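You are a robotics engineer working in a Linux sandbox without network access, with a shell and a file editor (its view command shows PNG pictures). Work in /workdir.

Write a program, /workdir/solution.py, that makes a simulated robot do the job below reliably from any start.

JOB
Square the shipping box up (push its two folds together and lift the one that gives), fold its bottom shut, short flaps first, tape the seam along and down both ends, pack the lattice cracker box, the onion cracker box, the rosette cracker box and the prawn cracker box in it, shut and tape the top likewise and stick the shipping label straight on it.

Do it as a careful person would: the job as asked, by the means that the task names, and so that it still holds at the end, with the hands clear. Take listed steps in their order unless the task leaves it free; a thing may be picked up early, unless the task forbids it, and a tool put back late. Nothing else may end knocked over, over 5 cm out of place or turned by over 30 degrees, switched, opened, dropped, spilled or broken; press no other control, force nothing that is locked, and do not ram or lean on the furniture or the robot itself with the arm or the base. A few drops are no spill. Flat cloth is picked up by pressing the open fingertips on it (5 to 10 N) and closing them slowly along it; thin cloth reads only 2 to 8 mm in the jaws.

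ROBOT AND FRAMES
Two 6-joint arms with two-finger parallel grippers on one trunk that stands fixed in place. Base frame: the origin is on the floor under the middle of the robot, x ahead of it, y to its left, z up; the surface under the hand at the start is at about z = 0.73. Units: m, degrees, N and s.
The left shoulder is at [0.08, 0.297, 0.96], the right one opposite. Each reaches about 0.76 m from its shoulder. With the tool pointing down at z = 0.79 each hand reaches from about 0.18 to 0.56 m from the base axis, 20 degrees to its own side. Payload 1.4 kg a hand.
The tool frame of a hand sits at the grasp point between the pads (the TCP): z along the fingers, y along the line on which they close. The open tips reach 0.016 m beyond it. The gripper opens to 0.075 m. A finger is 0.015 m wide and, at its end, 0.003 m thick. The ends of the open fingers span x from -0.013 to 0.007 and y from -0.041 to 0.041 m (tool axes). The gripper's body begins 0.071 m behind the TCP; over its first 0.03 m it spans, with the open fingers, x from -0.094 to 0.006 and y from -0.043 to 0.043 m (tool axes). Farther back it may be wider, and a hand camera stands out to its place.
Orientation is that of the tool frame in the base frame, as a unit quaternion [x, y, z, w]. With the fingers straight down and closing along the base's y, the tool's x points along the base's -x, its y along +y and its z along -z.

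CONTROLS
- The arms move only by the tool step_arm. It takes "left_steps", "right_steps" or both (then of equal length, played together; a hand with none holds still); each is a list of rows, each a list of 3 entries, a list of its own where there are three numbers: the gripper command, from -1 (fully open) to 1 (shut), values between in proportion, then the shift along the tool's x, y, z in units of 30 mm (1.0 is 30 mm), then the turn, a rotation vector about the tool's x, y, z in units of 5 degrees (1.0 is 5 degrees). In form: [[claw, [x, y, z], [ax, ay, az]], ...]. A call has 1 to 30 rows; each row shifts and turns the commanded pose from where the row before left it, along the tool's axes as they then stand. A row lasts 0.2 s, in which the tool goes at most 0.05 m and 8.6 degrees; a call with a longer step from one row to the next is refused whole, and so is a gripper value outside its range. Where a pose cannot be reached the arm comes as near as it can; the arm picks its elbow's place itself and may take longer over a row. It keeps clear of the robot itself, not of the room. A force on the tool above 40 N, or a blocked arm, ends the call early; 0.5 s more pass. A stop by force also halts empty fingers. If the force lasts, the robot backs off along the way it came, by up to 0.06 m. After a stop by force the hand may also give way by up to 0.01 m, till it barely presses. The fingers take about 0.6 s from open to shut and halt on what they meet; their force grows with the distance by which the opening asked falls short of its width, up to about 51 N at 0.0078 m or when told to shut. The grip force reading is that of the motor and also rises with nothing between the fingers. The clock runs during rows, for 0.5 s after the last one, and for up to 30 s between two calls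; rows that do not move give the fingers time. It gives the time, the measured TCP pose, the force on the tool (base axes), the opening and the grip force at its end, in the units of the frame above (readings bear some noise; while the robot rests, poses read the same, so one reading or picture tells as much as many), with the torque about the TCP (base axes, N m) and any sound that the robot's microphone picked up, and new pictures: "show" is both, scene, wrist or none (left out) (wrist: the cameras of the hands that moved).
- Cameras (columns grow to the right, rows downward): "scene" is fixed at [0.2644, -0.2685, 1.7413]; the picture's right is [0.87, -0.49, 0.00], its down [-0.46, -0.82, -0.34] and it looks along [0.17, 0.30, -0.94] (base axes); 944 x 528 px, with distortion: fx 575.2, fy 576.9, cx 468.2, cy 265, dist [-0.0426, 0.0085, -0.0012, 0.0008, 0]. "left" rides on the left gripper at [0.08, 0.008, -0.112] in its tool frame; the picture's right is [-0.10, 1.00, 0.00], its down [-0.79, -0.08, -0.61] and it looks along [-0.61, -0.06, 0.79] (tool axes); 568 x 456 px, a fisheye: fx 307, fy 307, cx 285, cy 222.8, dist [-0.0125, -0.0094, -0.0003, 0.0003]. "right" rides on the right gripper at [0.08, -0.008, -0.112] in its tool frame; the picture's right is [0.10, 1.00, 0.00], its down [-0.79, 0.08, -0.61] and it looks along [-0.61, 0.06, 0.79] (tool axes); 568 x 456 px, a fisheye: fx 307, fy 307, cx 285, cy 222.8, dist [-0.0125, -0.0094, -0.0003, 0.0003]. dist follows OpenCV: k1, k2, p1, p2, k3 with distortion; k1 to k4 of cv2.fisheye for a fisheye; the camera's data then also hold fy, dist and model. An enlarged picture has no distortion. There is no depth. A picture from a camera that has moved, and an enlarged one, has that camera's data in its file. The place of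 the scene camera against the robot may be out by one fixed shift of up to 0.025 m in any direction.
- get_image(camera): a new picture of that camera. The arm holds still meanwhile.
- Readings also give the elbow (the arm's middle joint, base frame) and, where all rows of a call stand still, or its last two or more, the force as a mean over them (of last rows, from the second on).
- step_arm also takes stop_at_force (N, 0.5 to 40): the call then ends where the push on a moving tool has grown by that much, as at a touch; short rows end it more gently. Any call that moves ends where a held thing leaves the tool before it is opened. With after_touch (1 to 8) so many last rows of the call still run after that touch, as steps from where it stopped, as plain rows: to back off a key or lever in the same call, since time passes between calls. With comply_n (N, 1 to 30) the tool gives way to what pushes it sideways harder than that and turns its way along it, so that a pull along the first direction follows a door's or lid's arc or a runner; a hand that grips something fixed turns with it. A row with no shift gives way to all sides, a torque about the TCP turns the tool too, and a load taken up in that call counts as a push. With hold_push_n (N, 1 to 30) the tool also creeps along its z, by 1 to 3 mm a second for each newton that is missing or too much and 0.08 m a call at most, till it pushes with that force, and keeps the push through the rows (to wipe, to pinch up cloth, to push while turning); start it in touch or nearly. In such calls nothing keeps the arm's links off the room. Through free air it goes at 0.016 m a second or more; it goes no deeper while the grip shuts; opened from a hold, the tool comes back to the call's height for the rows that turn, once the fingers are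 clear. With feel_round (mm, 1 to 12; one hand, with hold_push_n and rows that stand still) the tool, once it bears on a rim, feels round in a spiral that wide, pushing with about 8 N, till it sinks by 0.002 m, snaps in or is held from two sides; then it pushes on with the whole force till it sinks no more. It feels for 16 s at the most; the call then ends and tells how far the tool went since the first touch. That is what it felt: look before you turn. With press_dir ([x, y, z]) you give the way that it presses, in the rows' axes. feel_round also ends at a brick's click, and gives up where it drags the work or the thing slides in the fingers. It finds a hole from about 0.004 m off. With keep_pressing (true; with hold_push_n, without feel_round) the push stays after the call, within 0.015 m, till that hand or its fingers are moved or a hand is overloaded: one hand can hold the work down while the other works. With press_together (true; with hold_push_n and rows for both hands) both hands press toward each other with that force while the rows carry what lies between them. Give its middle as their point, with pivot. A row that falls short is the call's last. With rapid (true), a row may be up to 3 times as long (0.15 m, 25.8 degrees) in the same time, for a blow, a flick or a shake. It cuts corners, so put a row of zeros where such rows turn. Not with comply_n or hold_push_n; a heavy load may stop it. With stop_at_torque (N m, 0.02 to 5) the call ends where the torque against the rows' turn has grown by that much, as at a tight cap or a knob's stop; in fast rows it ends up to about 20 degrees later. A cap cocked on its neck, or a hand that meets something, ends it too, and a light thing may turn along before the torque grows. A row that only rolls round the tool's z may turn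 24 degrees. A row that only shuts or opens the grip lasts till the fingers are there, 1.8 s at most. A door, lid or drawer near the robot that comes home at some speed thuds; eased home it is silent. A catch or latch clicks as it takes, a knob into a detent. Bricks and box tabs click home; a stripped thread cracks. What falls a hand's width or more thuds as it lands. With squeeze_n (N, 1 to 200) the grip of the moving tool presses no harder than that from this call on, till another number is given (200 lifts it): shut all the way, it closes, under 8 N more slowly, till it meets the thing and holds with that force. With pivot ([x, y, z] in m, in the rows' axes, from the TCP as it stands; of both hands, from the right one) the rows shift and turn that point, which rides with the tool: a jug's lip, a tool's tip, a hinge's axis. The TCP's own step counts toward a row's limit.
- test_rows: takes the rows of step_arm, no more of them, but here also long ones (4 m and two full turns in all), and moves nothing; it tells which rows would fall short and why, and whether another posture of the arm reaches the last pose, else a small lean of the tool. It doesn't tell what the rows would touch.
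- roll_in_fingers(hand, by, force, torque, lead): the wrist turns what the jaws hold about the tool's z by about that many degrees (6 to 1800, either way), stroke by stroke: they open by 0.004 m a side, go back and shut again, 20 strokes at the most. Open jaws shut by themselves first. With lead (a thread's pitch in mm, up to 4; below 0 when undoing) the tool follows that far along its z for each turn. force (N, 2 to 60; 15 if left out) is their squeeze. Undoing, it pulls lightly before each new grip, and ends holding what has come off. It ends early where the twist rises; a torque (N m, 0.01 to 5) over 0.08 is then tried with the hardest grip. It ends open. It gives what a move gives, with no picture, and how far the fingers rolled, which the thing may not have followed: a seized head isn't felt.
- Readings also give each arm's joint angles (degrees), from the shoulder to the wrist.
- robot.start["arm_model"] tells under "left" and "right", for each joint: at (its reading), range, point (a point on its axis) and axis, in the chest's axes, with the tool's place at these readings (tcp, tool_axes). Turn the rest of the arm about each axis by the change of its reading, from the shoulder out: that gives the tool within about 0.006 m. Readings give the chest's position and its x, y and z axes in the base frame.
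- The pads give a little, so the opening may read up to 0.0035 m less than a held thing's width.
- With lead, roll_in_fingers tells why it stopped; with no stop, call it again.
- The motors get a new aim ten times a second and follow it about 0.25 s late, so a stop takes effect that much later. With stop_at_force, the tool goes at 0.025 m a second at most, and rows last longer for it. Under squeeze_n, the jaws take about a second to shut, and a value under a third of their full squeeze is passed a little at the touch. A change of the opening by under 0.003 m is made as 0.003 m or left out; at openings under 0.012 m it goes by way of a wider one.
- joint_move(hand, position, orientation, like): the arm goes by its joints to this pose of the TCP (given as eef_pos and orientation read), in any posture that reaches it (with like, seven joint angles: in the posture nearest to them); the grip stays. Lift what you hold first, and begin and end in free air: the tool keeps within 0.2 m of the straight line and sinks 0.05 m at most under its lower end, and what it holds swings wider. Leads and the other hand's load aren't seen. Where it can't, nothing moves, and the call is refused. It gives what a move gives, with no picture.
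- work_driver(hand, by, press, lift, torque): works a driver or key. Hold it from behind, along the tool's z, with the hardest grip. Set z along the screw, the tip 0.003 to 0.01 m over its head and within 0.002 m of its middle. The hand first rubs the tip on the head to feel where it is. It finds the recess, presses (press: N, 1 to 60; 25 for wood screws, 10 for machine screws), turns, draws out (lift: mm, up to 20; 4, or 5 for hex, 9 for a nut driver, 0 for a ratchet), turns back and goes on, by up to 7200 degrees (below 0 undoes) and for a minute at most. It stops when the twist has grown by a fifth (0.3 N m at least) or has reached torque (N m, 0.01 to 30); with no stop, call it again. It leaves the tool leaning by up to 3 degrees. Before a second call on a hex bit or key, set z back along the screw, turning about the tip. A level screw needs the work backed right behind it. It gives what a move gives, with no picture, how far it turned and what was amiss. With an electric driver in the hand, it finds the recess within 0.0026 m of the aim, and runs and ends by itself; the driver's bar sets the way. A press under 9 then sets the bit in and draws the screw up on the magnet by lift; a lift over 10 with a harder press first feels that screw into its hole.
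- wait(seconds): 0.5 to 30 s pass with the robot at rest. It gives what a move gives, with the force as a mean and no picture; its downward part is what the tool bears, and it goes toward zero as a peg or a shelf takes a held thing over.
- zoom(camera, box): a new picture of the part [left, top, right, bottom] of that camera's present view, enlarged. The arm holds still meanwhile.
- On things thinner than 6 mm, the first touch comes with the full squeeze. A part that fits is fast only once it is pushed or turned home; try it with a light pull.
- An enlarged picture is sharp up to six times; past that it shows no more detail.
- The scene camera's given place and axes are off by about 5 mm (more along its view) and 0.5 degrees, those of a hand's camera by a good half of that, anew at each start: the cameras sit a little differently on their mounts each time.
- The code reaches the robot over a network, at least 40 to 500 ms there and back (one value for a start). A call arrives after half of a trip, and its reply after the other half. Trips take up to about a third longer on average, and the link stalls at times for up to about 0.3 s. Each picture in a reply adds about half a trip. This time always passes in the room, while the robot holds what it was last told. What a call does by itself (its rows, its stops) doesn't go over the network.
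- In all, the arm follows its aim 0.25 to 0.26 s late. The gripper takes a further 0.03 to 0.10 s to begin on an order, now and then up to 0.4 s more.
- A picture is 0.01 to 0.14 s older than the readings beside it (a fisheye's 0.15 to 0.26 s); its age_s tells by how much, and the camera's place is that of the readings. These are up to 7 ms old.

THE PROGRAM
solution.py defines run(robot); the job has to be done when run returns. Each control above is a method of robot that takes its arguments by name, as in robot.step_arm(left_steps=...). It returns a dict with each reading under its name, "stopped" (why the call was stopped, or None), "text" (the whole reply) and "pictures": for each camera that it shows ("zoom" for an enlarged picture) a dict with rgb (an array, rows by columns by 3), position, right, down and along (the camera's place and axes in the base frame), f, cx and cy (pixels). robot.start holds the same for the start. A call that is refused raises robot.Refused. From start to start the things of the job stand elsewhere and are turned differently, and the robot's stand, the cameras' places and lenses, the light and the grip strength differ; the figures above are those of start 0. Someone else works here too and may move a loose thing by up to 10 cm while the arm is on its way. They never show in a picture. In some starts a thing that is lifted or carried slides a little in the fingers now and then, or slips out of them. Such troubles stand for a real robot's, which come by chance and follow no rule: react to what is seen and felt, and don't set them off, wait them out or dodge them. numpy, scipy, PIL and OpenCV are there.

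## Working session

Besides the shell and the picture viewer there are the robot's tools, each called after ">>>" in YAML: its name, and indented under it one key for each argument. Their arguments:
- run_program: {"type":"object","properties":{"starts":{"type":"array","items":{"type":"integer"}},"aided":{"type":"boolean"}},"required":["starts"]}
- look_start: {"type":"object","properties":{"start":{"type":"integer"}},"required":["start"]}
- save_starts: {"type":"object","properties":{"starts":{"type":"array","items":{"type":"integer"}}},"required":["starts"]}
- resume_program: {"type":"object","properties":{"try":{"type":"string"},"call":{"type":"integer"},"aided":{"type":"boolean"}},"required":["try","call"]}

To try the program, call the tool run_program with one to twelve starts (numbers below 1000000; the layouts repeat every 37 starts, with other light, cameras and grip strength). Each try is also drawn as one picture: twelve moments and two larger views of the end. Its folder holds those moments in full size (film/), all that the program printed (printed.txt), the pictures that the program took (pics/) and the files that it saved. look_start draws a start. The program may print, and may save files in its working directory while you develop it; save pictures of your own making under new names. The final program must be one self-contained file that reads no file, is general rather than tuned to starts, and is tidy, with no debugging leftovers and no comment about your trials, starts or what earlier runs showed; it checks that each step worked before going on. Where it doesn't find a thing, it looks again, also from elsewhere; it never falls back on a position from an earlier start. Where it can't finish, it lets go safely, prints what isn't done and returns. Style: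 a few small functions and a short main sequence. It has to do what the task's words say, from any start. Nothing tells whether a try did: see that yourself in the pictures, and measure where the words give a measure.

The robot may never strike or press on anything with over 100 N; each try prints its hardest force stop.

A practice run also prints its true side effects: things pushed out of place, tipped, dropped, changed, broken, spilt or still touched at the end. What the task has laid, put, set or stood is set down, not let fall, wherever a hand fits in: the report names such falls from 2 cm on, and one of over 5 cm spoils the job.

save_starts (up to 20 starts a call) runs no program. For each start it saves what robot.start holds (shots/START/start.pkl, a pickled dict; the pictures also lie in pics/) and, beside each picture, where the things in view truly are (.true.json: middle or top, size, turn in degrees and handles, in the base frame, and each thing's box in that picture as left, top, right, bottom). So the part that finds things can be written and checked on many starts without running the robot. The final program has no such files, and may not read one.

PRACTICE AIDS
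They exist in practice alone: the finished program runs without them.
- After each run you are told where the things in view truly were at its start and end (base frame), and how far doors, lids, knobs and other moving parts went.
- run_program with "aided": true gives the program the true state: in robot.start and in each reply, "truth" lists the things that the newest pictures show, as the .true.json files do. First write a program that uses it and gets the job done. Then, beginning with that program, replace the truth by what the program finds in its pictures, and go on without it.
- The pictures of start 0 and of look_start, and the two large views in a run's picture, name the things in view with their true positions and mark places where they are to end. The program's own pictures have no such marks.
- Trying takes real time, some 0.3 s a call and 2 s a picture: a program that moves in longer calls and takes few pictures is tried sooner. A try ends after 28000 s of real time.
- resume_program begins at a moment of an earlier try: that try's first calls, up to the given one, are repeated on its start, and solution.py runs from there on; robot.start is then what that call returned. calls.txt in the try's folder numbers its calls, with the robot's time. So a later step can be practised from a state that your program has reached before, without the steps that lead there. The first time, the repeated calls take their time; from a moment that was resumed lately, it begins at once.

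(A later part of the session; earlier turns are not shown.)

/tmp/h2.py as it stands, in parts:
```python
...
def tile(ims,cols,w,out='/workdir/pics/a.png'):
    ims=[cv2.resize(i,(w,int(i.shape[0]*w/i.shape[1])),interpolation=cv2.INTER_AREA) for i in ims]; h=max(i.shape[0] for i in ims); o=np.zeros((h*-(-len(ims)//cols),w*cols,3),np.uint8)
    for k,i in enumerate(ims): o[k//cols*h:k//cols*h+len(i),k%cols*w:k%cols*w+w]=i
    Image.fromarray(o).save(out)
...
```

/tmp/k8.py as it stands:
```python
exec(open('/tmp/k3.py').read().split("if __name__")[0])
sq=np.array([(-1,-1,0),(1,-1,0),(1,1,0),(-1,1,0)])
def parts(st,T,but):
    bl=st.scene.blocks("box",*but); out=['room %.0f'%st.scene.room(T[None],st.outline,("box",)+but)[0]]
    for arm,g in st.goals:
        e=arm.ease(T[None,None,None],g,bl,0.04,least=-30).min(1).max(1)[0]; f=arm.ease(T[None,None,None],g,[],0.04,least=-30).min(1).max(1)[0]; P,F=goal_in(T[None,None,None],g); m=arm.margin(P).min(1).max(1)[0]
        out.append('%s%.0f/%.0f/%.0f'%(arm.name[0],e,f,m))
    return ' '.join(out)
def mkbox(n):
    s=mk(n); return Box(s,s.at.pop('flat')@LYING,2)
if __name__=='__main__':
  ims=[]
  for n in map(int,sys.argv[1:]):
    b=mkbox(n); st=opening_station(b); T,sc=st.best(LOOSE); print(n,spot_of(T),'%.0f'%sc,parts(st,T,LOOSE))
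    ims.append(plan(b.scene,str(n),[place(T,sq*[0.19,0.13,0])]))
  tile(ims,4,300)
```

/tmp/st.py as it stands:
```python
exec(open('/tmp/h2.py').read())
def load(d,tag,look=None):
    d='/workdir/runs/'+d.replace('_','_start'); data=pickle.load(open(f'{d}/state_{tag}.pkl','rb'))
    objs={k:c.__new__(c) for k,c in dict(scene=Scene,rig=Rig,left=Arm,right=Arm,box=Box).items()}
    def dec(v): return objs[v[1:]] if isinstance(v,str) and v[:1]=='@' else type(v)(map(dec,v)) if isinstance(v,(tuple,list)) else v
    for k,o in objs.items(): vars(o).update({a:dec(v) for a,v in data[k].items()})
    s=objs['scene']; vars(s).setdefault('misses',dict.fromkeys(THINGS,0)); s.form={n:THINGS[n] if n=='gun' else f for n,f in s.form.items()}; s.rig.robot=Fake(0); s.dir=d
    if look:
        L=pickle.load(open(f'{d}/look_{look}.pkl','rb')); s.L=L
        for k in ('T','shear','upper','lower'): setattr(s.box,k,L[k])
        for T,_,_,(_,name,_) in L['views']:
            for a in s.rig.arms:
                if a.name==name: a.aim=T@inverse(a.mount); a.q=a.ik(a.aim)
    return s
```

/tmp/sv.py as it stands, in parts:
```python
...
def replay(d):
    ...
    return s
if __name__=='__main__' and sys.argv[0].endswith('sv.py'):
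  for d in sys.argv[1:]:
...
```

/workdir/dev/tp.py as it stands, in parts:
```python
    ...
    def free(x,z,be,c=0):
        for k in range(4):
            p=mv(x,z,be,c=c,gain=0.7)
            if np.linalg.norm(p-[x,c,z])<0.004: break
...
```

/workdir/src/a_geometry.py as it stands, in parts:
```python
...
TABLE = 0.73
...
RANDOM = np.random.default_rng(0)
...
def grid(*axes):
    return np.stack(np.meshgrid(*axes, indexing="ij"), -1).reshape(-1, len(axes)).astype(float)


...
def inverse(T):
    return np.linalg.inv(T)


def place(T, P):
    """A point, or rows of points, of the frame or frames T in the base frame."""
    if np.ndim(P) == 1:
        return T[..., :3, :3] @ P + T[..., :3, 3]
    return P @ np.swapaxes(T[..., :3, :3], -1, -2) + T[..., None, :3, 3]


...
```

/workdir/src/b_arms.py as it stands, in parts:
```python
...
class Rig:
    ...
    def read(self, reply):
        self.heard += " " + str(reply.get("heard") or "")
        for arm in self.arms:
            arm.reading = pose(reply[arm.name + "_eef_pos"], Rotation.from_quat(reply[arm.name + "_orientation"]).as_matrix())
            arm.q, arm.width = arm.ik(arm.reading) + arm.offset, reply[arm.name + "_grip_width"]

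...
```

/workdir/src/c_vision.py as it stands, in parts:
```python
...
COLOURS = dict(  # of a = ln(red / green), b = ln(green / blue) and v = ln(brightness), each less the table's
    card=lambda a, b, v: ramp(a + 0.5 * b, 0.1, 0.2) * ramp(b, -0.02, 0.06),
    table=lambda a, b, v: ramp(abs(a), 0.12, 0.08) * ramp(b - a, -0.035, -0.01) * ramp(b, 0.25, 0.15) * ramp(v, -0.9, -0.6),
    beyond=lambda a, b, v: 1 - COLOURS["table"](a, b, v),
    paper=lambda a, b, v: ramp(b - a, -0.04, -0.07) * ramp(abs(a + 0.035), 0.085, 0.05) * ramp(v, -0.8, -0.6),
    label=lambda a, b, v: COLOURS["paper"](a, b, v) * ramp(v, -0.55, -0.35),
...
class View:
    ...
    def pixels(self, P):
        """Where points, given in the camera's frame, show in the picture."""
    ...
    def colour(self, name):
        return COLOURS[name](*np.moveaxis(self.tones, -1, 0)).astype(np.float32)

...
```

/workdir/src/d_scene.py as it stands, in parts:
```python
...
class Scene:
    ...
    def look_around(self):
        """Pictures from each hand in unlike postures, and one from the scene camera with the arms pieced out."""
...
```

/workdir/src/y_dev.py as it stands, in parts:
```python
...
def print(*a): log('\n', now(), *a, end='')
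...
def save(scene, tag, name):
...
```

```bash
cd /workdir && for s in 303 307; do echo $s; python3 - $s <<'EOF'
import sys,glob,json,os
s=sys.argv[1]
L=[l.split() for l in open(f'/workdir/runs/148_start{s}/calls.txt')]
lo,hi={'303':(1090,1200),'307':(1040,1150)}[s]
print(' '.join(f"{l[0]}:{l[1]}{l[3][0]}" for l in L if l[0].isdigit() and lo<float(l[1])<hi))
fs=sorted(glob.glob(f'/workdir/runs/148_start{s}/pics/*.png'),key=lambda f:int(os.path.basename(f).split('_')[0]))
print(len(fs),' '.join(os.path.basename(f)[:-4] for f in fs[-140:]) if s=='303' else '')
EOF
done; ls runs/148_start303/film; cat src/e_poses.py
```

```text
303
714:1090.2s 715:1091.2s 716:1092.1s 717:1093.1s 718:1094.0s 719:1096.1s 720:1096.9s 721:1100.0s 722:1100.1g 723:1100.4g 724:1100.6g 725:1108.1s 726:1109.8s 727:1111.0s 728:1111.2g 729:1111.4g 730:1111.6g 731:1113.5s 732:1115.1s 733:1117.0s 734:1119.1s 735:1119.2g 736:1126.4s 737:1129.3s 738:1133.5s 739:1134.6s 740:1136.1s 741:1137.0j 742:1141.9s 743:1142.0g 744:1147.6s 745:1147.7g 746:1151.5s 747:1151.7g 748:1161.7s 749:1161.9g 750:1168.8s 751:1169.7s 752:1169.8g 753:1173.6s 754:1173.7g 755:1178.3s 756:1180.5s 757:1182.0s 758:1183.4s 759:1184.3j 760:1187.3s 761:1192.9s 762:1193.1g 763:1193.3g 764:1193.5g 765:1195.4g 766:1195.7g 767:1195.9g
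265 432_right 434_scene 435_left 436_right 438_scene 439_left 440_right 444_scene 445_left 446_right 464_scene 465_left 466_right 468_scene 469_left 470_right 482_scene 483_left 484_right 488_scene 489_left 490_right 497_scene 498_right 512_scene 513_left 514_right 523_scene 524_right 539_scene 540_left 541_right 552_left 555_left 557_scene 560_scene 561_left 562_right 570_scene 571_right 588_scene 589_left 602_scene 603_left 606_scene 607_left 615_scene 629_scene 630_left 633_scene 634_left 635_right 646_scene 647_left 648_right 657_scene 658_left 659_right 665_scene 666_left 667_right 669_scene 670_left 671_right 697_scene 698_left 699_right 705_scene 706_left 707_right 736_scene 737_left 738_right 751_scene 752_left 753_right 757_scene 758_left 759_right 764_right 772_right 774_right 776_scene 778_right 781_right 783_scene 791_scene 792_left 793_right 794_scene 795_left 796_right 798_right 800_right 802_scene 804_right 807_right 809_scene 811_left 813_left 815_scene 817_left 819_left 821_scene 828_scene 829_left 830_right 831_scene 832_left 833_right 835_right 837_right 839_scene 841_right 843_right 845_scene 847_left 849_left 851_scene 853_left 856_left 858_scene 865_scene 866_left 867_right 868_scene 869_left 870_right 872_right 874_right 876_scene 878_right 880_right 882_scene 884_left 887_left 889_scene 891_left 894_left 896_scene
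307
672:1041.1s 673:1047.1s 674:1048.2s 675:1049.7s 676:1050.6j 677:1056.1s 678:1056.3g 679:1059.5s 680:1059.7g 681:1062.9s 682:1063.1g 683:1074.1s 684:1074.2g 685:1081.3s 686:1082.6s 687:1082.7g 688:1087.8s 689:1087.9g 690:1092.7s 691:1095.0s 692:1096.5s 693:1098.1s 694:1099.1j 695:1102.2s 696:1107.7s 697:1107.8g 698:1108.2g 699:1108.5g 700:1110.5g 701:1110.8g 702:1111.1g 703:1117.0s 704:1117.1g 705:1122.8s 706:1122.9g 707:1126.8s 708:1127.0g 709:1136.5s 710:1136.7g 711:1141.3s 712:1141.5g 713:1145.1s 714:1145.2g
337 
00_0s.png
01_191s.png
02_576s.png
03_667s.png
04_827s.png
05_973s.png
06_1111s.png
07_1195s.png
08_1273s.png
09_1330s.png
10_1428s.png
11_1473s.png

# ---------------------------------------------------------------- hand poses in the box's frame
# Side 1 is the left hand and the left end of the box, side -1 the right.

FLAT, STANDING, UPRIGHT = THINGS["flat"][1], 0.861, 0.786
LID = 0.055
LEAD = -4


def inward(side):
    return 90 - 90 * side


def flap_grip(side, angle=0., wall=-1, along=0.065, pitch=40):
    """A grip on the near (-1) or far (1) upper flap, by the end on this side."""
    hinge = pose((0, 0.082 * wall, 0.051), spin(0, wall * angle))
    return hinge @ pose((-side * along, 0, 0.06), down(inward(side), pitch))


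def near_grip(shear):
    """Grips on the near flap that keep clear of the short flap, which stands close behind it in a sheared box."""
    along = np.clip(0.085 - 0.038 / np.tan(np.radians(min(shear, 80))), -0.02, 0.065)
    return lambda side, angle=0.: flap_grip(side, angle, -1, along)


def end_grip(side, angle=0.):
    """A grip on the very end of the far flap, which leaves the box's top free."""
    return flap_grip(side, angle, 1, 0.097, 74)


def on_flap(heading, angle, reach, aside, lean, tilt=0.):
    """Fingertips on the outside of the upper flap that folds toward the heading."""
    hinge = (-0.11, 0, 0.047) if heading % 180 == 0 else (-0.082, 0, 0.051)
    point = spin(2, heading) @ (hinge + spin(1, angle) @ [-0.002, 0, reach])
    return tip_at(point + aside, spin(0, tilt) @ down(heading, lean), np.interp(angle, (30, 90), (SLANTED_EDGE, STRAIGHT_EDGE)))


def on_short_flap(side, angle, aside=0.):
    """Two fingertips, which take a short flap down into the box."""
    stages = (0, 45, 80, 100, 140, 165)
    reach, y, lean, tilt = (np.interp(angle, stages, values) for values in (
        (0.066, 0.067, 0.063, 0.061, 0.058, 0.058), (aside, 0.6 * aside, 0, 0.004, 0.012, 0.012),
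        (28, 36, 38, 38, 24, 10), (4, 5, 7, 7, 12, 12)))
    return on_flap(inward(side), angle, reach, y * Y, lean, tilt)


def holding_short_flap(angle):
    """The right hand's shut fingers, which keep to the near half of their flap."""
    reach, y, lean = (np.interp(angle, (0, 45, 60, 95), values) for values in (
        (0.062, 0.067, 0.065, 0.054), (0, 0, -0.009, -0.02), (30, 38, 40, 48)))
    return on_flap(180, angle, reach, y * Y, lean)


def on_near_flap(angle):
    reach, x, lean = (np.interp(angle, (0, 50, 85), values) for values in ((0.062, 0.065, 0.056), (0.01, 0.01, 0.04), (22, 38, 40)))
    return on_flap(90, angle, reach, x * X, lean)


def on_far_flap(angle, width):
    """The left hand's far finger on the far flap; its other finger comes down on the near flap."""
    reach = np.interp(angle, (30, 90), (0.064, 0.06)) * toward(angle)
    return tip_at((-0.055, 0.082 - reach[1] - width / 2, 0.053 + reach[0]), down(0, 45), 0.003)


def on_right_wall(shear):
    return tip_at((0.112, -0.08, 0.022) + 0.125 * toward(shear), down(172, 60), SLANTED_EDGE)


def on_lid(z):
    """The left hand flat on the far flap, out of the tape gun's way."""
    return tip_at((-0.02, 0.058, LID + z), down(-55, 72), STRAIGHT_EDGE)


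def rolling(x, z, tilt, y=0.):
    """The gun's frame with its roller at x, y and z over the lid, and the handle leading to the left by tilt."""
    R = spin(1, -tilt) @ np.array([[0, 1, 0], [0, 0, -1], [-1, 0, 0]])
    return pose(np.array([x, y, LID + z]) - R @ ROLLER, R)


def in_box(x, y, z, lean=0.):
    """The left hand with a cracker box whose middle is at x, y, z."""
    return pose((x, y, z), spin(0, lean)) @ CRACKER_GRIP


def clamps(side):
    """Shut fingers on a long wall: for each stage of turning the box over, poses to choose from.

    They stand nearly square to the wall, since slanted fingertips slide on card.
    """
    slant, roll = grid((30, 60, 90), range(-15, 106, 20)).T
    R = spin(1, slant) @ down(-76 * side, 90)
    return np.array([tip_at((-0.012, 0.084 * side, z), R @ spin(2, side * (slant - roll + 68 - turn))) for z, turn in (
        (-0.04, 0), (0.01, 15), (0.028, 45), (0.028, 75), (0.028, 105), (0.015, 135), (-0.012, 135), (-0.037, 135))])


def at_fold(side, x):
    """In the flat box's frame: shut fingers on the table beside a fold, lowest corner first, in several slants to choose from."""
    return np.array([tip_at((-side * x, -0.028, -0.0065), spin(2, 8 * side * np.sign(slant)) @ spin(0, slant) @ spin(1, -side * lean) @ down(90),
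                            STRAIGHT_EDGE if slant > 0 else SLANTED_EDGE) for lean in ((28, 18) if side > 0 else [14]) for slant in (15, 28, -14)])


def pressing(arm, P):
    """In the base frame: fingertips on points, leaning as their distance from the shoulder asks."""
    d = P - arm.axis
    pitch = np.interp(length(d[..., :2]), (0.3, 0.6, 0.7), (5, 35, 55))
    return tip_at(P, down(np.degrees(np.arctan2(d[..., 1], d[..., 0])), pitch), STRAIGHT_EDGE)


def flat_hand(pitch, roll):
    """Fingers that point along x and close vertically."""
    return down(0, pitch) @ spin(2, 90 * np.asarray(roll))


LIFTING_GRIPS = np.array([flap_grip(1, 0, 1, 0.05, 45), flap_grip(1, 0, 1, 0.072, 52)])
SCOOP = np.array([shifted(pose((0, 0.082, 0.131), spin(0, -33)) @ pose((0, -0.082, -0.131)) @ LIFTING_GRIPS, d)
                  for d in ((-0.032, 0.008, 0.032), (0, 0, 0), (0, 0.005, 0), (-0.03, 0.12, -0.03))])
CRACKER_GRIP = pose((0.018, 0, 0.003), down(0, 43))
GUN_GRIP, TAPING_GRIP = pose((0.042, 0, -0.004), down(180, np.array([-7, -10])))
```

```bash
cd /workdir && cat > /tmp/s7.py <<'EOF'
sys_argv=__import__('sys').argv
exec(open('/tmp/sv.py').read().split("if __name__")[0])
d=sys_argv[1]
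s=replay(d); shots,overview=s.look_around()
print(s.tone)
ims=[]
for arm,q,v in shots[:7]+shots[7:10]:
    ims.append(np.dstack([v.colour('card')*255,v.colour('table')*255,(1-v.free)*120]).astype(np.uint8))
ims.append(np.dstack([overview.colour('card')*255,overview.colour('table')*255,(1-overview.free)*120]).astype(np.uint8))
tile(ims,4,400)
EOF
python3 /tmp/s7.py 148_start301
```

```text
{'left': array([0.294, 0.353, 4.854], dtype=float32), 'right': array([0.097, 0.193, 5.168], dtype=float32), 'scene': array([0.138, 0.217, 5.18 ], dtype=float32)}
```

View /workdir/pics/a.png

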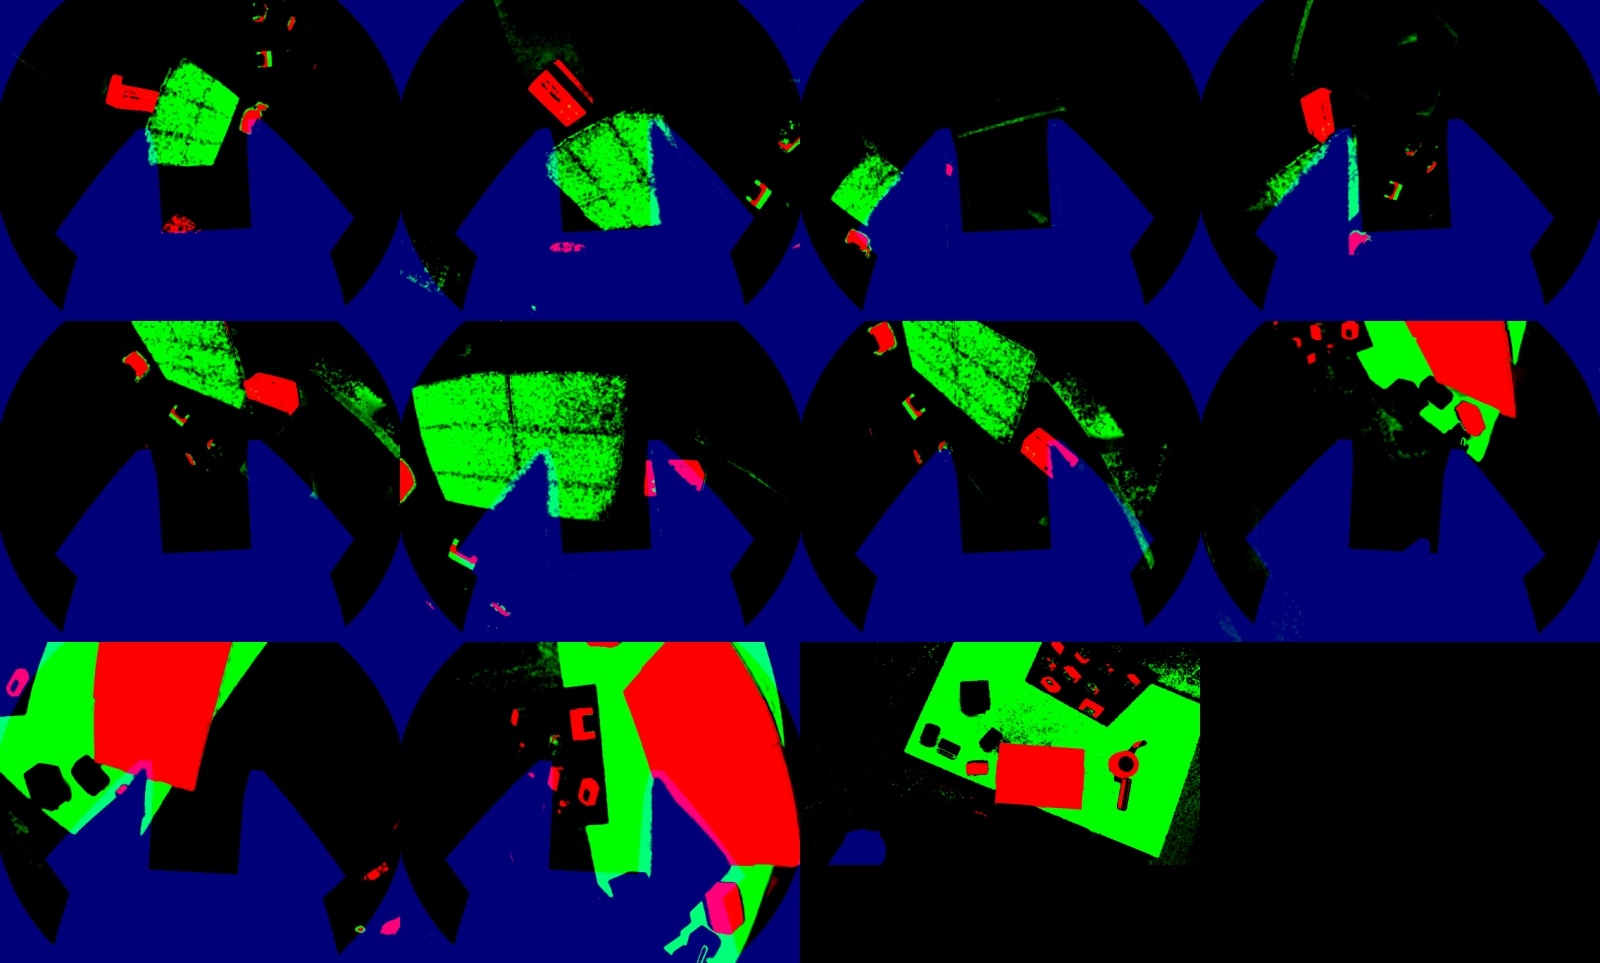

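```bash
cd /workdir && cat > /tmp/s8.py <<'EOF'
exec(open('/tmp/sv.py').read().split("if __name__")[0])
seen={}
for d in sorted(glob.glob('/workdir/runs/1*_start*'))+sorted(glob.glob('/workdir/runs/09[4-9]_start*')):
    n=d.split('start')[-1]
    if n not in seen and len(glob.glob(d+'/pics/0[0-6]?_*.png'))>24 and os.path.exists(d+'/pics/000_left.png') and len(glob.glob(d+'/pics/0[0-3]?_left.png'))>=7: seen[n]=os.path.basename(d)
out={}
for n,d in seen.items():
    try:
        s=replay(d); got={}
        def bal(name,views):
            tones=[]
            for view in views:
                uv = view.pixels(place(inverse(view.T), grid(np.arange(0.36, 0.62, 0.005), np.arange(-0.5, 0.2, 0.005), [TABLE])))
                u, v = uv[((uv > 0) & (uv < view.size)).all(1)].astype(int).T
                tones += list(view.tones[v, u][view.free[v, u] > 0.5])
            got[name]=np.array(tones,np.float16)
        s.balance=bal; s.look_around(); out[d]=got
    except Exception as e: print(d,repr(e))
pickle.dump(out,open('/tmp/tones.pkl','wb')); print(len(out))
EOF
(python3 /tmp/s8.py > /tmp/s8.out 2>&1 &) ; cat > /tmp/m2.py <<'EOF'
import sys,glob
from PIL import Image
fs=['/workdir/runs/148_start%s/pics/%s.png'%tuple(a.split(':')) for a in sys.argv[2:]]
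ims=[Image.open(f).convert('RGB') for f in fs]
W=int(sys.argv[1]); w,h=568,456
out=Image.new('RGB',(W*w,((len(ims)+W-1)//W)*h))
for i,im in enumerate(ims):
    if im.size[0]>600: im=im.crop((376,72,944,528))
    out.paste(im,((i%W)*w,(i//W)*h))
out.save('/workdir/pics/a.png')
EOF
ls runs/148_start307/pics | grep png | sort -n | awk -F_ '$1>690 && $1<770' | tr '\n' ' '; python3 /tmp/m2.py 3 303:764_right 303:772_right 303:774_right 303:776_scene 303:778_right 303:781_right
```

```text
694_scene.png 695_left.png 696_right.png 701_right.png 708_right.png 710_right.png 712_scene.png 714_right.png 717_right.png 719_scene.png 727_scene.png 728_left.png 729_right.png 730_scene.png 731_left.png 732_right.png 734_right.png 736_right.png 738_scene.png 740_right.png 742_right.png 744_scene.png 746_left.png 748_left.png 750_scene.png 752_left.png 754_left.png 756_scene.png 758_scene.png 759_left.png 769_scene.png 
```

View /workdir/pics/a.png

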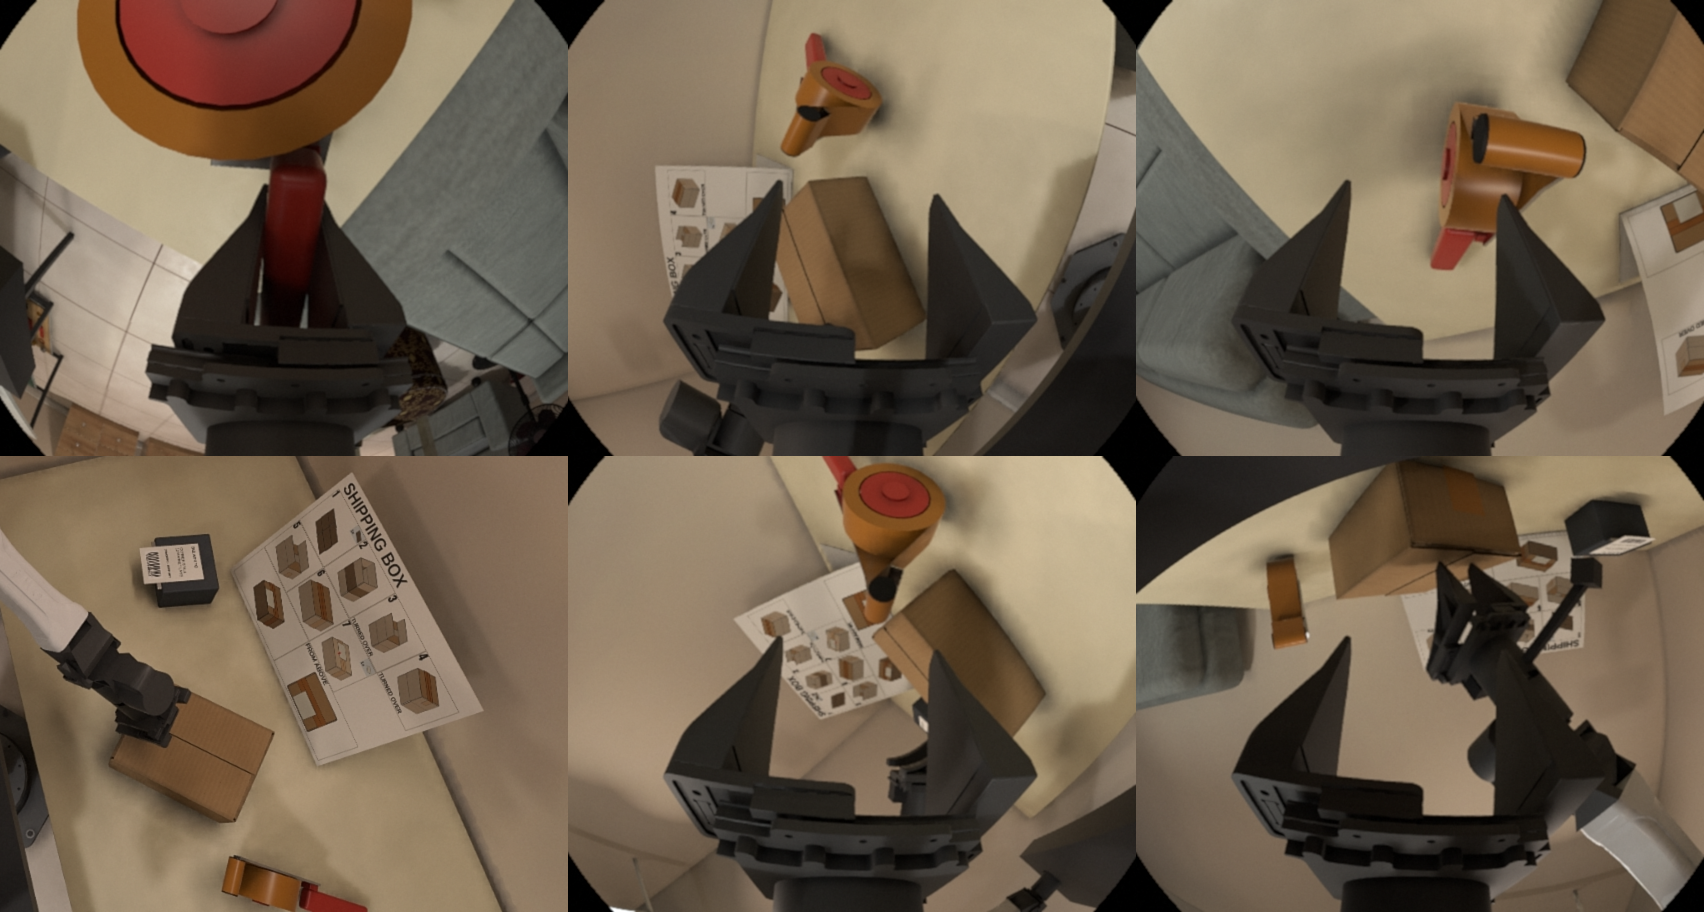

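```bash
cd /workdir && python3 /tmp/m2.py 3 307:708_right 307:710_right 307:712_scene 307:714_right 307:717_right 307:748_left; cp pics/a.png pics/b.png; cat src/j_pack.py; sed -n '/^def tidy_up/,/^def check_label/p' solution.py; cat /tmp/s8.out
```

```text
# ---------------------------------------------------------------- packing

SLOTS = ((1, -0.027), (-1, -0.027), (1, 0.011), (-1, 0.011))


def packing_station(box):
    left, right = box.rig.arms
    goals = [(right, flap_grip(-1)), (right, raised(flap_grip(-1), 0.03)), (left, in_box(0.045, 0, 0.178))]
    goals += [(left, in_box(0.058, 0.045 * side, z, 9 * side)) for side in (1, -1) for z in (-0.027, 0.08)]
    return Station(box.scene, UPRIGHT, (0.44, -0.02, -80), range(-14, 36, 7), goals)


def when_packing(box, but=LOOSE):
    """The scene as it will be with the box standing ready for the cracker boxes."""
    scene = copy.copy(box.scene)
    scene.at = dict(scene.at)
    Box(scene, packing_station(box).best(but)[0], 90)
    return scene


def stranded(scene):
    """The cracker boxes that are left when the left hand has taken all that it can, one after the other."""
    for name in CRACKERS * 3:
        if name in scene.at and handiness(scene, name, [scene.rig.left]) > 2:
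            del scene.at[name]
    return [name for name in CRACKERS if name in scene.at]


def stow(box, name, side, z):
    """Lets the cracker box in the left hand down along a long wall at the right end; returns whether it got there."""
    scene, rig, left = box.scene, box.rig, box.rig.left

    def go(x, y, height, lean=0, tries=1, **options):
        rig.settle({left: in_box(x, side * y, height, side * lean)}, box.T, tries, **options)

    for _ in range(3):
        scene.transit(left, box.T @ in_box(0.045, 0, 0.178), speed=0.025)
        if not still_held(scene, left, name):
            return False
        if box.look(0.015, 1, 3) < 0.02:
            break
    go(0.045, 0, 0.135, tries=2)
    go(0.058, 0, 0.13, tries=2, tolerance=0.003)
    go(0.058, 0.02, z + 0.075, 8, learn=0.3)
    go(0.058, 0.046, z + 0.05, 10, 2, slack=0.025)
    go(0.058, 0.044, z + 0.012, 8, 2, slack=0.025)
    go(0.058, 0.042, z - 0.003, 6, learn=0.3, speed=0.007)
    left.carry(None)
    rig.grip(left, 0.063)
    rig.go({left: [in_box(0.058, 0.04 * side, z + 0.04, 8 * side), in_box(0.055, 0.02 * side, 0.09), in_box(0.05, 0, 0.175)]}, box.T, speed=0.02)
    return True


def pack(box):
    scene, left = box.scene, box.rig.left
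    for _ in range(20):
        waiting = [name for name in CRACKERS if name not in box.packed]
        if not waiting:
            scene.watch(left, box.T)
            return box.look(0.015, 1, 3)
        grip, score, name = max(((*readiness(scene, name), name) for name in waiting), key=lambda choice: choice[1])
        if score < 1:
            clear_away(scene, max(waiting, key=lambda name: handiness(scene, name, box.rig.arms) - scene.misses[name]))
        elif take(scene, left, name, grip) and stow(box, name, *SLOTS[len(box.packed)]):
            box.packed.append(name)
    raise Trouble("the %s cracker box could not be packed" % waiting[0])
def tidy_up(box):
    """Puts the gun back, as near to where it lay as there is room."""
    scene, home = box.scene, box.scene.home["gun"]

    def nearness(frames):
        return -100 * length(place(frames, GUN_OUTLINE) - place(home, GUN_OUTLINE)).mean(-1)

    scene.park(box.rig.left)
    frames = level(spot_of(home) + GUN_STEPS, home[2, 3])
    frames = frames[scene.room(frames, GUN_OUTLINE[3:], ("gun",), 0) > 2]
    frames = frames[handle_reach(scene, frames) > 3]
    frames = frames[np.argsort(-nearness(frames))[:20]]
    for _ in range(3):
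        if len(frames) and nearness(scene.at["gun"]) < nearness(frames[0]) - 2.5:
            move(scene, "gun", frames, nearness(frames))
    scene.park(box.rig.right)


def recover(box):
    """Frees both hands, and looks at the box and at what has been dropped."""
    scene, rig = box.scene, box.rig
    for arm in rig.arms:
        if arm.holds:
            rig.go({arm: [arm.pose, raised(arm.pose, 0.05)]}, speed=0.015)
        else:
            box.leave(arm)
    for arm in rig.arms:
        if arm.holds in LOOSE:
            put(scene, arm, arm.holds, scene.aside[arm.holds])
        scene.watch(arm, box.T, None if arm.holds else OPEN)
    box.locate()
    for name in LOOSE:
        if name not in scene.at and name not in box.packed:
            scene.seek(name)


CLOSING = (fold_short_flaps, fold_long_flaps, tape_seam)
STEPS = (make_room, unfold, stand_up, *CLOSING, turn_over, pack, *CLOSING, take_label, stick_label, tidy_up, check_label)


def due(box, number):
    """The number of the step to go on with, by the look of the box, after this one has failed."""
    if STEPS[number] not in (unfold, stand_up, *CLOSING):
        return number - (STEPS[number] is pack)
    if box.lying:
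        return STEPS.index(unfold if box.shear < 12 else stand_up)
    first = STEPS.index(fold_short_flaps, 0 if box.empty else STEPS.index(pack))
    return first + int(box.upper[[LEFT, RIGHT]].min() > 78 and box.shear > 75)


def work(box, number=0):
    """Does the steps from this one on, and returns those that are left undone."""
    setbacks = 0
    while number < len(STEPS) and setbacks < 8:
        if succeeds(STEPS[number], box):
            number += 1
        elif any(succeeds(recover, box) for _ in range(3)):
            number, setbacks = due(box, number), setbacks + 1
        else:
            break
    return STEPS[number:]


def run(robot):
    scene, undone = Scene(Rig(robot)), STEPS
    if any(succeeds(Scene.survey, scene) for _ in range(2)):
        undone = work(Box(scene, scene.at.pop("flat") @ LYING, 2))
    if undone:
        print("Not done:", ", ".join(step.__name__.replace("_", " ") for step in undone))
```

View /workdir/pics/b.png

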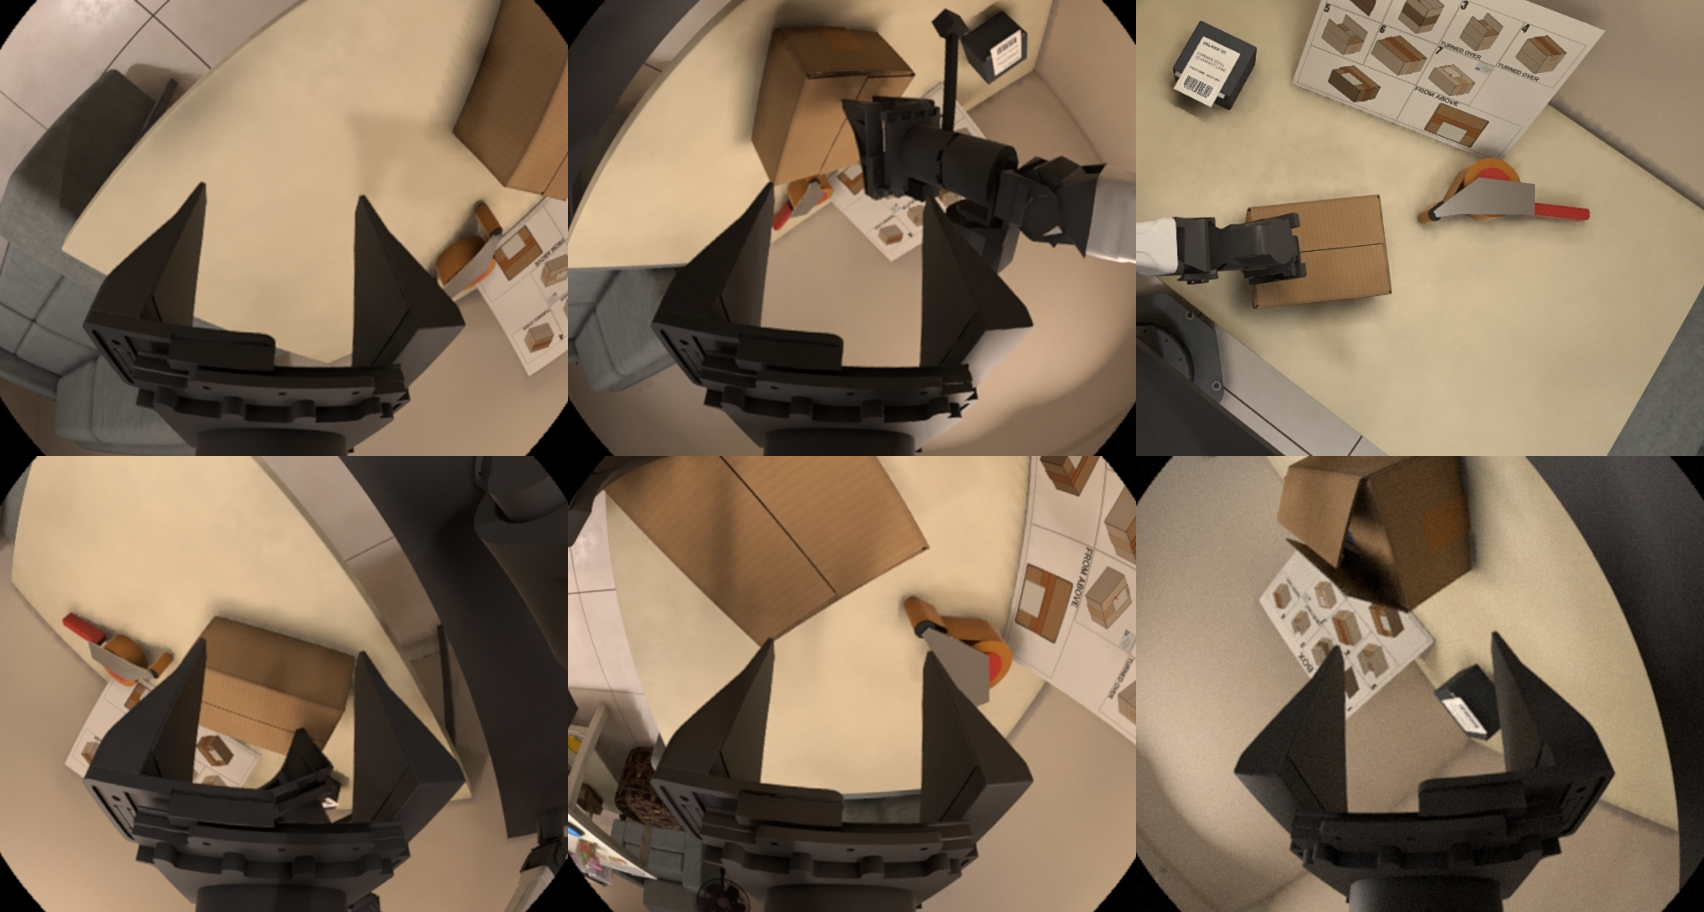

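View /workdir/runs/148_start305/film.png

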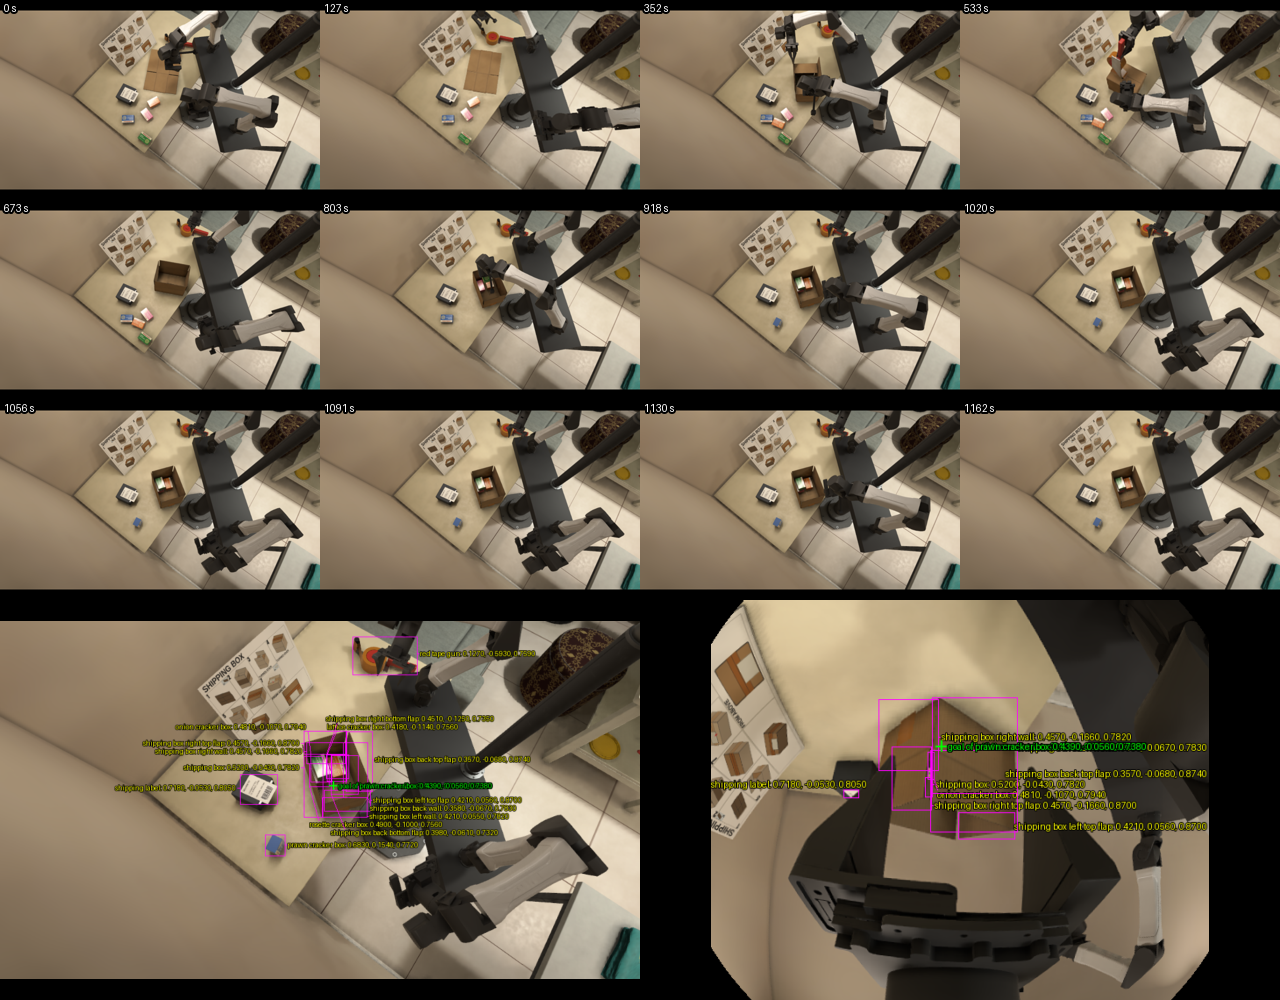

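```bash
cd /workdir && cat /tmp/k10.py | head -20; for d in runs/1[2-4]*_start*; do n=${d##*start}; [ $((n%37)) = 9 ] && [ -f $d/state_7.pkl ] && echo $d; done; cat /tmp/s8.out; sed -n '/^def make_room/,/^def /p' solution.py; sed -n '/^class Box/,/def blocks/p' solution.py
```

```text
exec(open('/tmp/k8.py').read().split("if __name__=='__main__':\n  ims")[0]); exec(open('/tmp/st.py').read().split('\n',1)[1])
def getbox(n):
    if '_' in n:
        b=load(n,0).box
        for a in b.rig.arms: a.folded=Arm(a.name,a.side).folded
        return b
    return mkbox(int(n))
def stations(b): return dict(zip('op st tu pa sL sR tB tT'.split(),[opening_station(b), standing_station(b), turning_station(b), packing_station(b)]+[short_flap_station(b,a) for a in b.rig.arms]+[taping_station(b,z) for z in (STANDING,UPRIGHT)]))
if __name__=='__main__':
  ims=[]
  for n in sys.argv[1:]:
    b=getbox(n); ex=[]; print(n,'table',spot_of(b.scene.at['table']),'label',spot_of(b.scene.at['label']),'flat',spot_of(b.T))
    for k,st in stations(b).items():
        T,sc=st.best(LOOSE)
        if sc<10: print('  ',k,spot_of(T),'%.0f'%sc,parts(st,T,LOOSE)); ex.append(place(T,sq*([0.19,0.13,0] if k=='op' else [0.11,0.08,0])))
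    ims.append(plan(b.scene,str(n),ex))
  tile(ims,4,300)
runs/136_start157
runs/139_start157
112
def make_room(box):
    """Moves the things that are in the way of the work, or that the left hand cannot reach."""
    scene, rig = box.scene, box.rig
    stations = [opening_station(box), standing_station(box), turning_station(box), packing_station(box)]
    stations += [short_flap_station(box, arm) for arm in rig.arms] + [taping_station(box, z) for z in (STANDING, UPRIGHT)]
    reserved = [(stations[0].best(LOOSE)[0], np.array([0.26, 0.14, 1]))]

    def clear(name):
        return clear_away(scene, name, when_packing(box), reserved, 0)

    for _ in range(4):
        if readiness(scene, "gun")[1] < 3:
            clear_away(scene, "gun")
    for station in stations:
        for name in station.hindrances():
            clear(name)
    for _ in range(5):
        names = sorted(stranded(when_packing(box, ())), key=lambda name: -handiness(scene, name, rig.arms))
        nearest = min(CRACKERS, key=lambda name: scene.at[name][0, 3])
        if not (names and any(clear(name) for name in names + [nearest])):
            break


def tidy_up(box):
class Box:
    """The opened box: the frame of its middle, its shear, and the angles of its upper and lower flaps."""

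    def __init__(self, scene, T, shear):
        self.scene, self.rig, self.T, self.shear = scene, scene.rig, T, shear
        self.upper, self.lower = np.zeros((2, 4))
        self.grip, self.taped, self.packed = None, False, []
        scene.box = self

    @property
    def empty(self):
        return self.lower.max() < 45

    @property
    def lying(self):
        return self.T[2, 2] < 0.7

    @property
    def closing(self):
        """Whether the work has got to the flaps that are on top."""
        return not self.lying and self.shear > 52 and (not self.taped or len(self.packed) == len(CRACKERS))

    def wall(self, wall):
        return self.T @ skew(self.shear, wall)

    def faces(self):
        return carton(self.shear, self.upper, self.lower)

    def blocks(self):
```

```bash
cd /workdir && cat > /tmp/s9.py <<'EOF'
exec(open('/tmp/h2.py').read())
D=pickle.load(open('/tmp/tones.pkl','rb'))
def old(t):
    t=t[t[:,1]-t[:,0]>0.05]
    return np.median(t[t[:,2]>np.percentile(t[:,2],90)-0.3],0) if len(t)>100 else np.zeros(3)
def new(tones):
    d=tones[RANDOM.choice(len(tones),1500)]; d=d-d[:300,None]
    a,b,v=np.moveaxis(d,-1,0)
    score=((np.hypot(a,b)<0.03)&(abs(v)<0.25)).sum(1)*(COLOURS['card'](a,b,v)*(v<0)).sum(1)
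    return score,d
rows=[]
for d,g in D.items():
    for c,t in g.items():
        t=t.astype(float); o=old(t); r=t-o; card=r[COLOURS['card'](*r.T)>0.9]; tab=r[COLOURS['table'](*r.T)>0.9]
        rows.append((d,c,o,np.median(card,0) if len(card) else np.zeros(3),len(card)/len(t),len(tab)/len(t),len(t)))
O=np.array([r[2] for r in rows]); C=np.array([r[3] for r in rows])
print(np.percentile(O[:,1]-O[:,0],[0,1,5,50,95,100])); print(np.percentile(C,[0,1,5,50,95,99,100],axis=0)); print(np.percentile([r[4:] for r in rows],[0,1,5,50,95,100],axis=0))
for r in sorted(rows,key=lambda r:r[2][1]-r[2][0])[:12]: print(r)
EOF
python3 /tmp/s9.py; cat /tmp/st.py | head -30
```

```text
[0.053 0.059 0.067 0.109 0.147 0.185]
[[ 0.14   0.14  -0.68 ]
 [ 0.144  0.146 -0.6  ]
 [ 0.148  0.159 -0.531]
 [ 0.162  0.179 -0.434]
 [ 0.182  0.202 -0.358]
 [ 0.201  0.207 -0.326]
 [ 0.317  0.35  -0.27 ]]
[[    0.052     0.039  6176.   ]
 [    0.117     0.15   6479.6  ]
 [    0.15      0.21   6956.25 ]
 [    0.498     0.327 30213.   ]
 [    0.657     0.508 35908.5  ]
 [    0.74      0.57  38209.   ]]
('094_start33', 'scene', array([0.139, 0.192, 5.258]), array([ 0.186,  0.198, -0.59 ]), 0.5370738636363637, 0.30710227272727275, 7040)
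('105_start76', 'scene', array([0.111, 0.166, 5.254]), array([ 0.174,  0.194, -0.48 ]), 0.5541002277904328, 0.2837414578587699, 7024)
('118_start113', 'scene', array([0.097, 0.154, 5.305]), array([ 0.171,  0.196, -0.461]), 0.6123002283105022, 0.1870719178082192, 7008)
('118_start112', 'left', array([0.168, 0.227, 5.121]), array([ 0.167,  0.179, -0.512]), 0.3125176523753036, 0.47045698469186015, 35406)
('148_start301', 'left', array([0.294, 0.354, 4.852]), array([ 0.317,  0.35 , -0.27 ]), 0.05237193827797855, 0.3378076062639821, 34866)
('126_start54', 'scene', array([0.123, 0.183, 5.07 ]), array([ 0.17 ,  0.183, -0.434]), 0.5626373626373626, 0.2804945054945055, 7280)
('094_start4', 'scene', array([0.142, 0.203, 5.145]), array([ 0.183,  0.199, -0.547]), 0.42967032967032964, 0.4107142857142857, 7280)
('118_start124', 'scene', array([0.104, 0.166, 5.254]), array([ 0.16 ,  0.187, -0.414]), 0.5108516483516483, 0.3550824175824176, 7280)
('118_start123', 'left', array([0.109, 0.172, 5.254]), array([ 0.167,  0.178, -0.461]), 0.48124456415004346, 0.3923912128608703, 35643)
('136_start157', 'left', array([0.103, 0.166, 5.129]), array([ 0.149,  0.154, -0.324]), 0.5247777085575126, 0.2633516452398482, 35314)
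('094_start15', 'left', array([0.172, 0.235, 4.984]), array([ 0.169,  0.167, -0.406]), 0.6951880136352826, 0.14634146341463414, 37843)
('136_start182', 'scene', array([0.21 , 0.274, 4.98 ]), array([ 0.178,  0.174, -0.383]), 0.390521978021978, 0.15219780219780218, 7280)
exec(open('/tmp/h2.py').read())
def load(d,tag,look=None):
    d='/workdir/runs/'+d.replace('_','_start'); data=pickle.load(open(f'{d}/state_{tag}.pkl','rb'))
    objs={k:c.__new__(c) for k,c in dict(scene=Scene,rig=Rig,left=Arm,right=Arm,box=Box).items()}
    def dec(v): return objs[v[1:]] if isinstance(v,str) and v[:1]=='@' else type(v)(map(dec,v)) if isinstance(v,(tuple,list)) else v
    for k,o in objs.items(): vars(o).update({a:dec(v) for a,v in data[k].items()})
    s=objs['scene']; vars(s).setdefault('misses',dict.fromkeys(THINGS,0)); s.form={n:THINGS[n] if n=='gun' else f for n,f in s.form.items()}; s.rig.robot=Fake(0); s.dir=d
    if look:
        L=pickle.load(open(f'{d}/look_{look}.pkl','rb')); s.L=L
        for k in ('T','shear','upper','lower'): setattr(s.box,k,L[k])
        for T,_,_,(_,name,_) in L['views']:
            for a in s.rig.arms:
                if a.name==name: a.aim=T@inverse(a.mount); a.q=a.ik(a.aim)
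    return s
```

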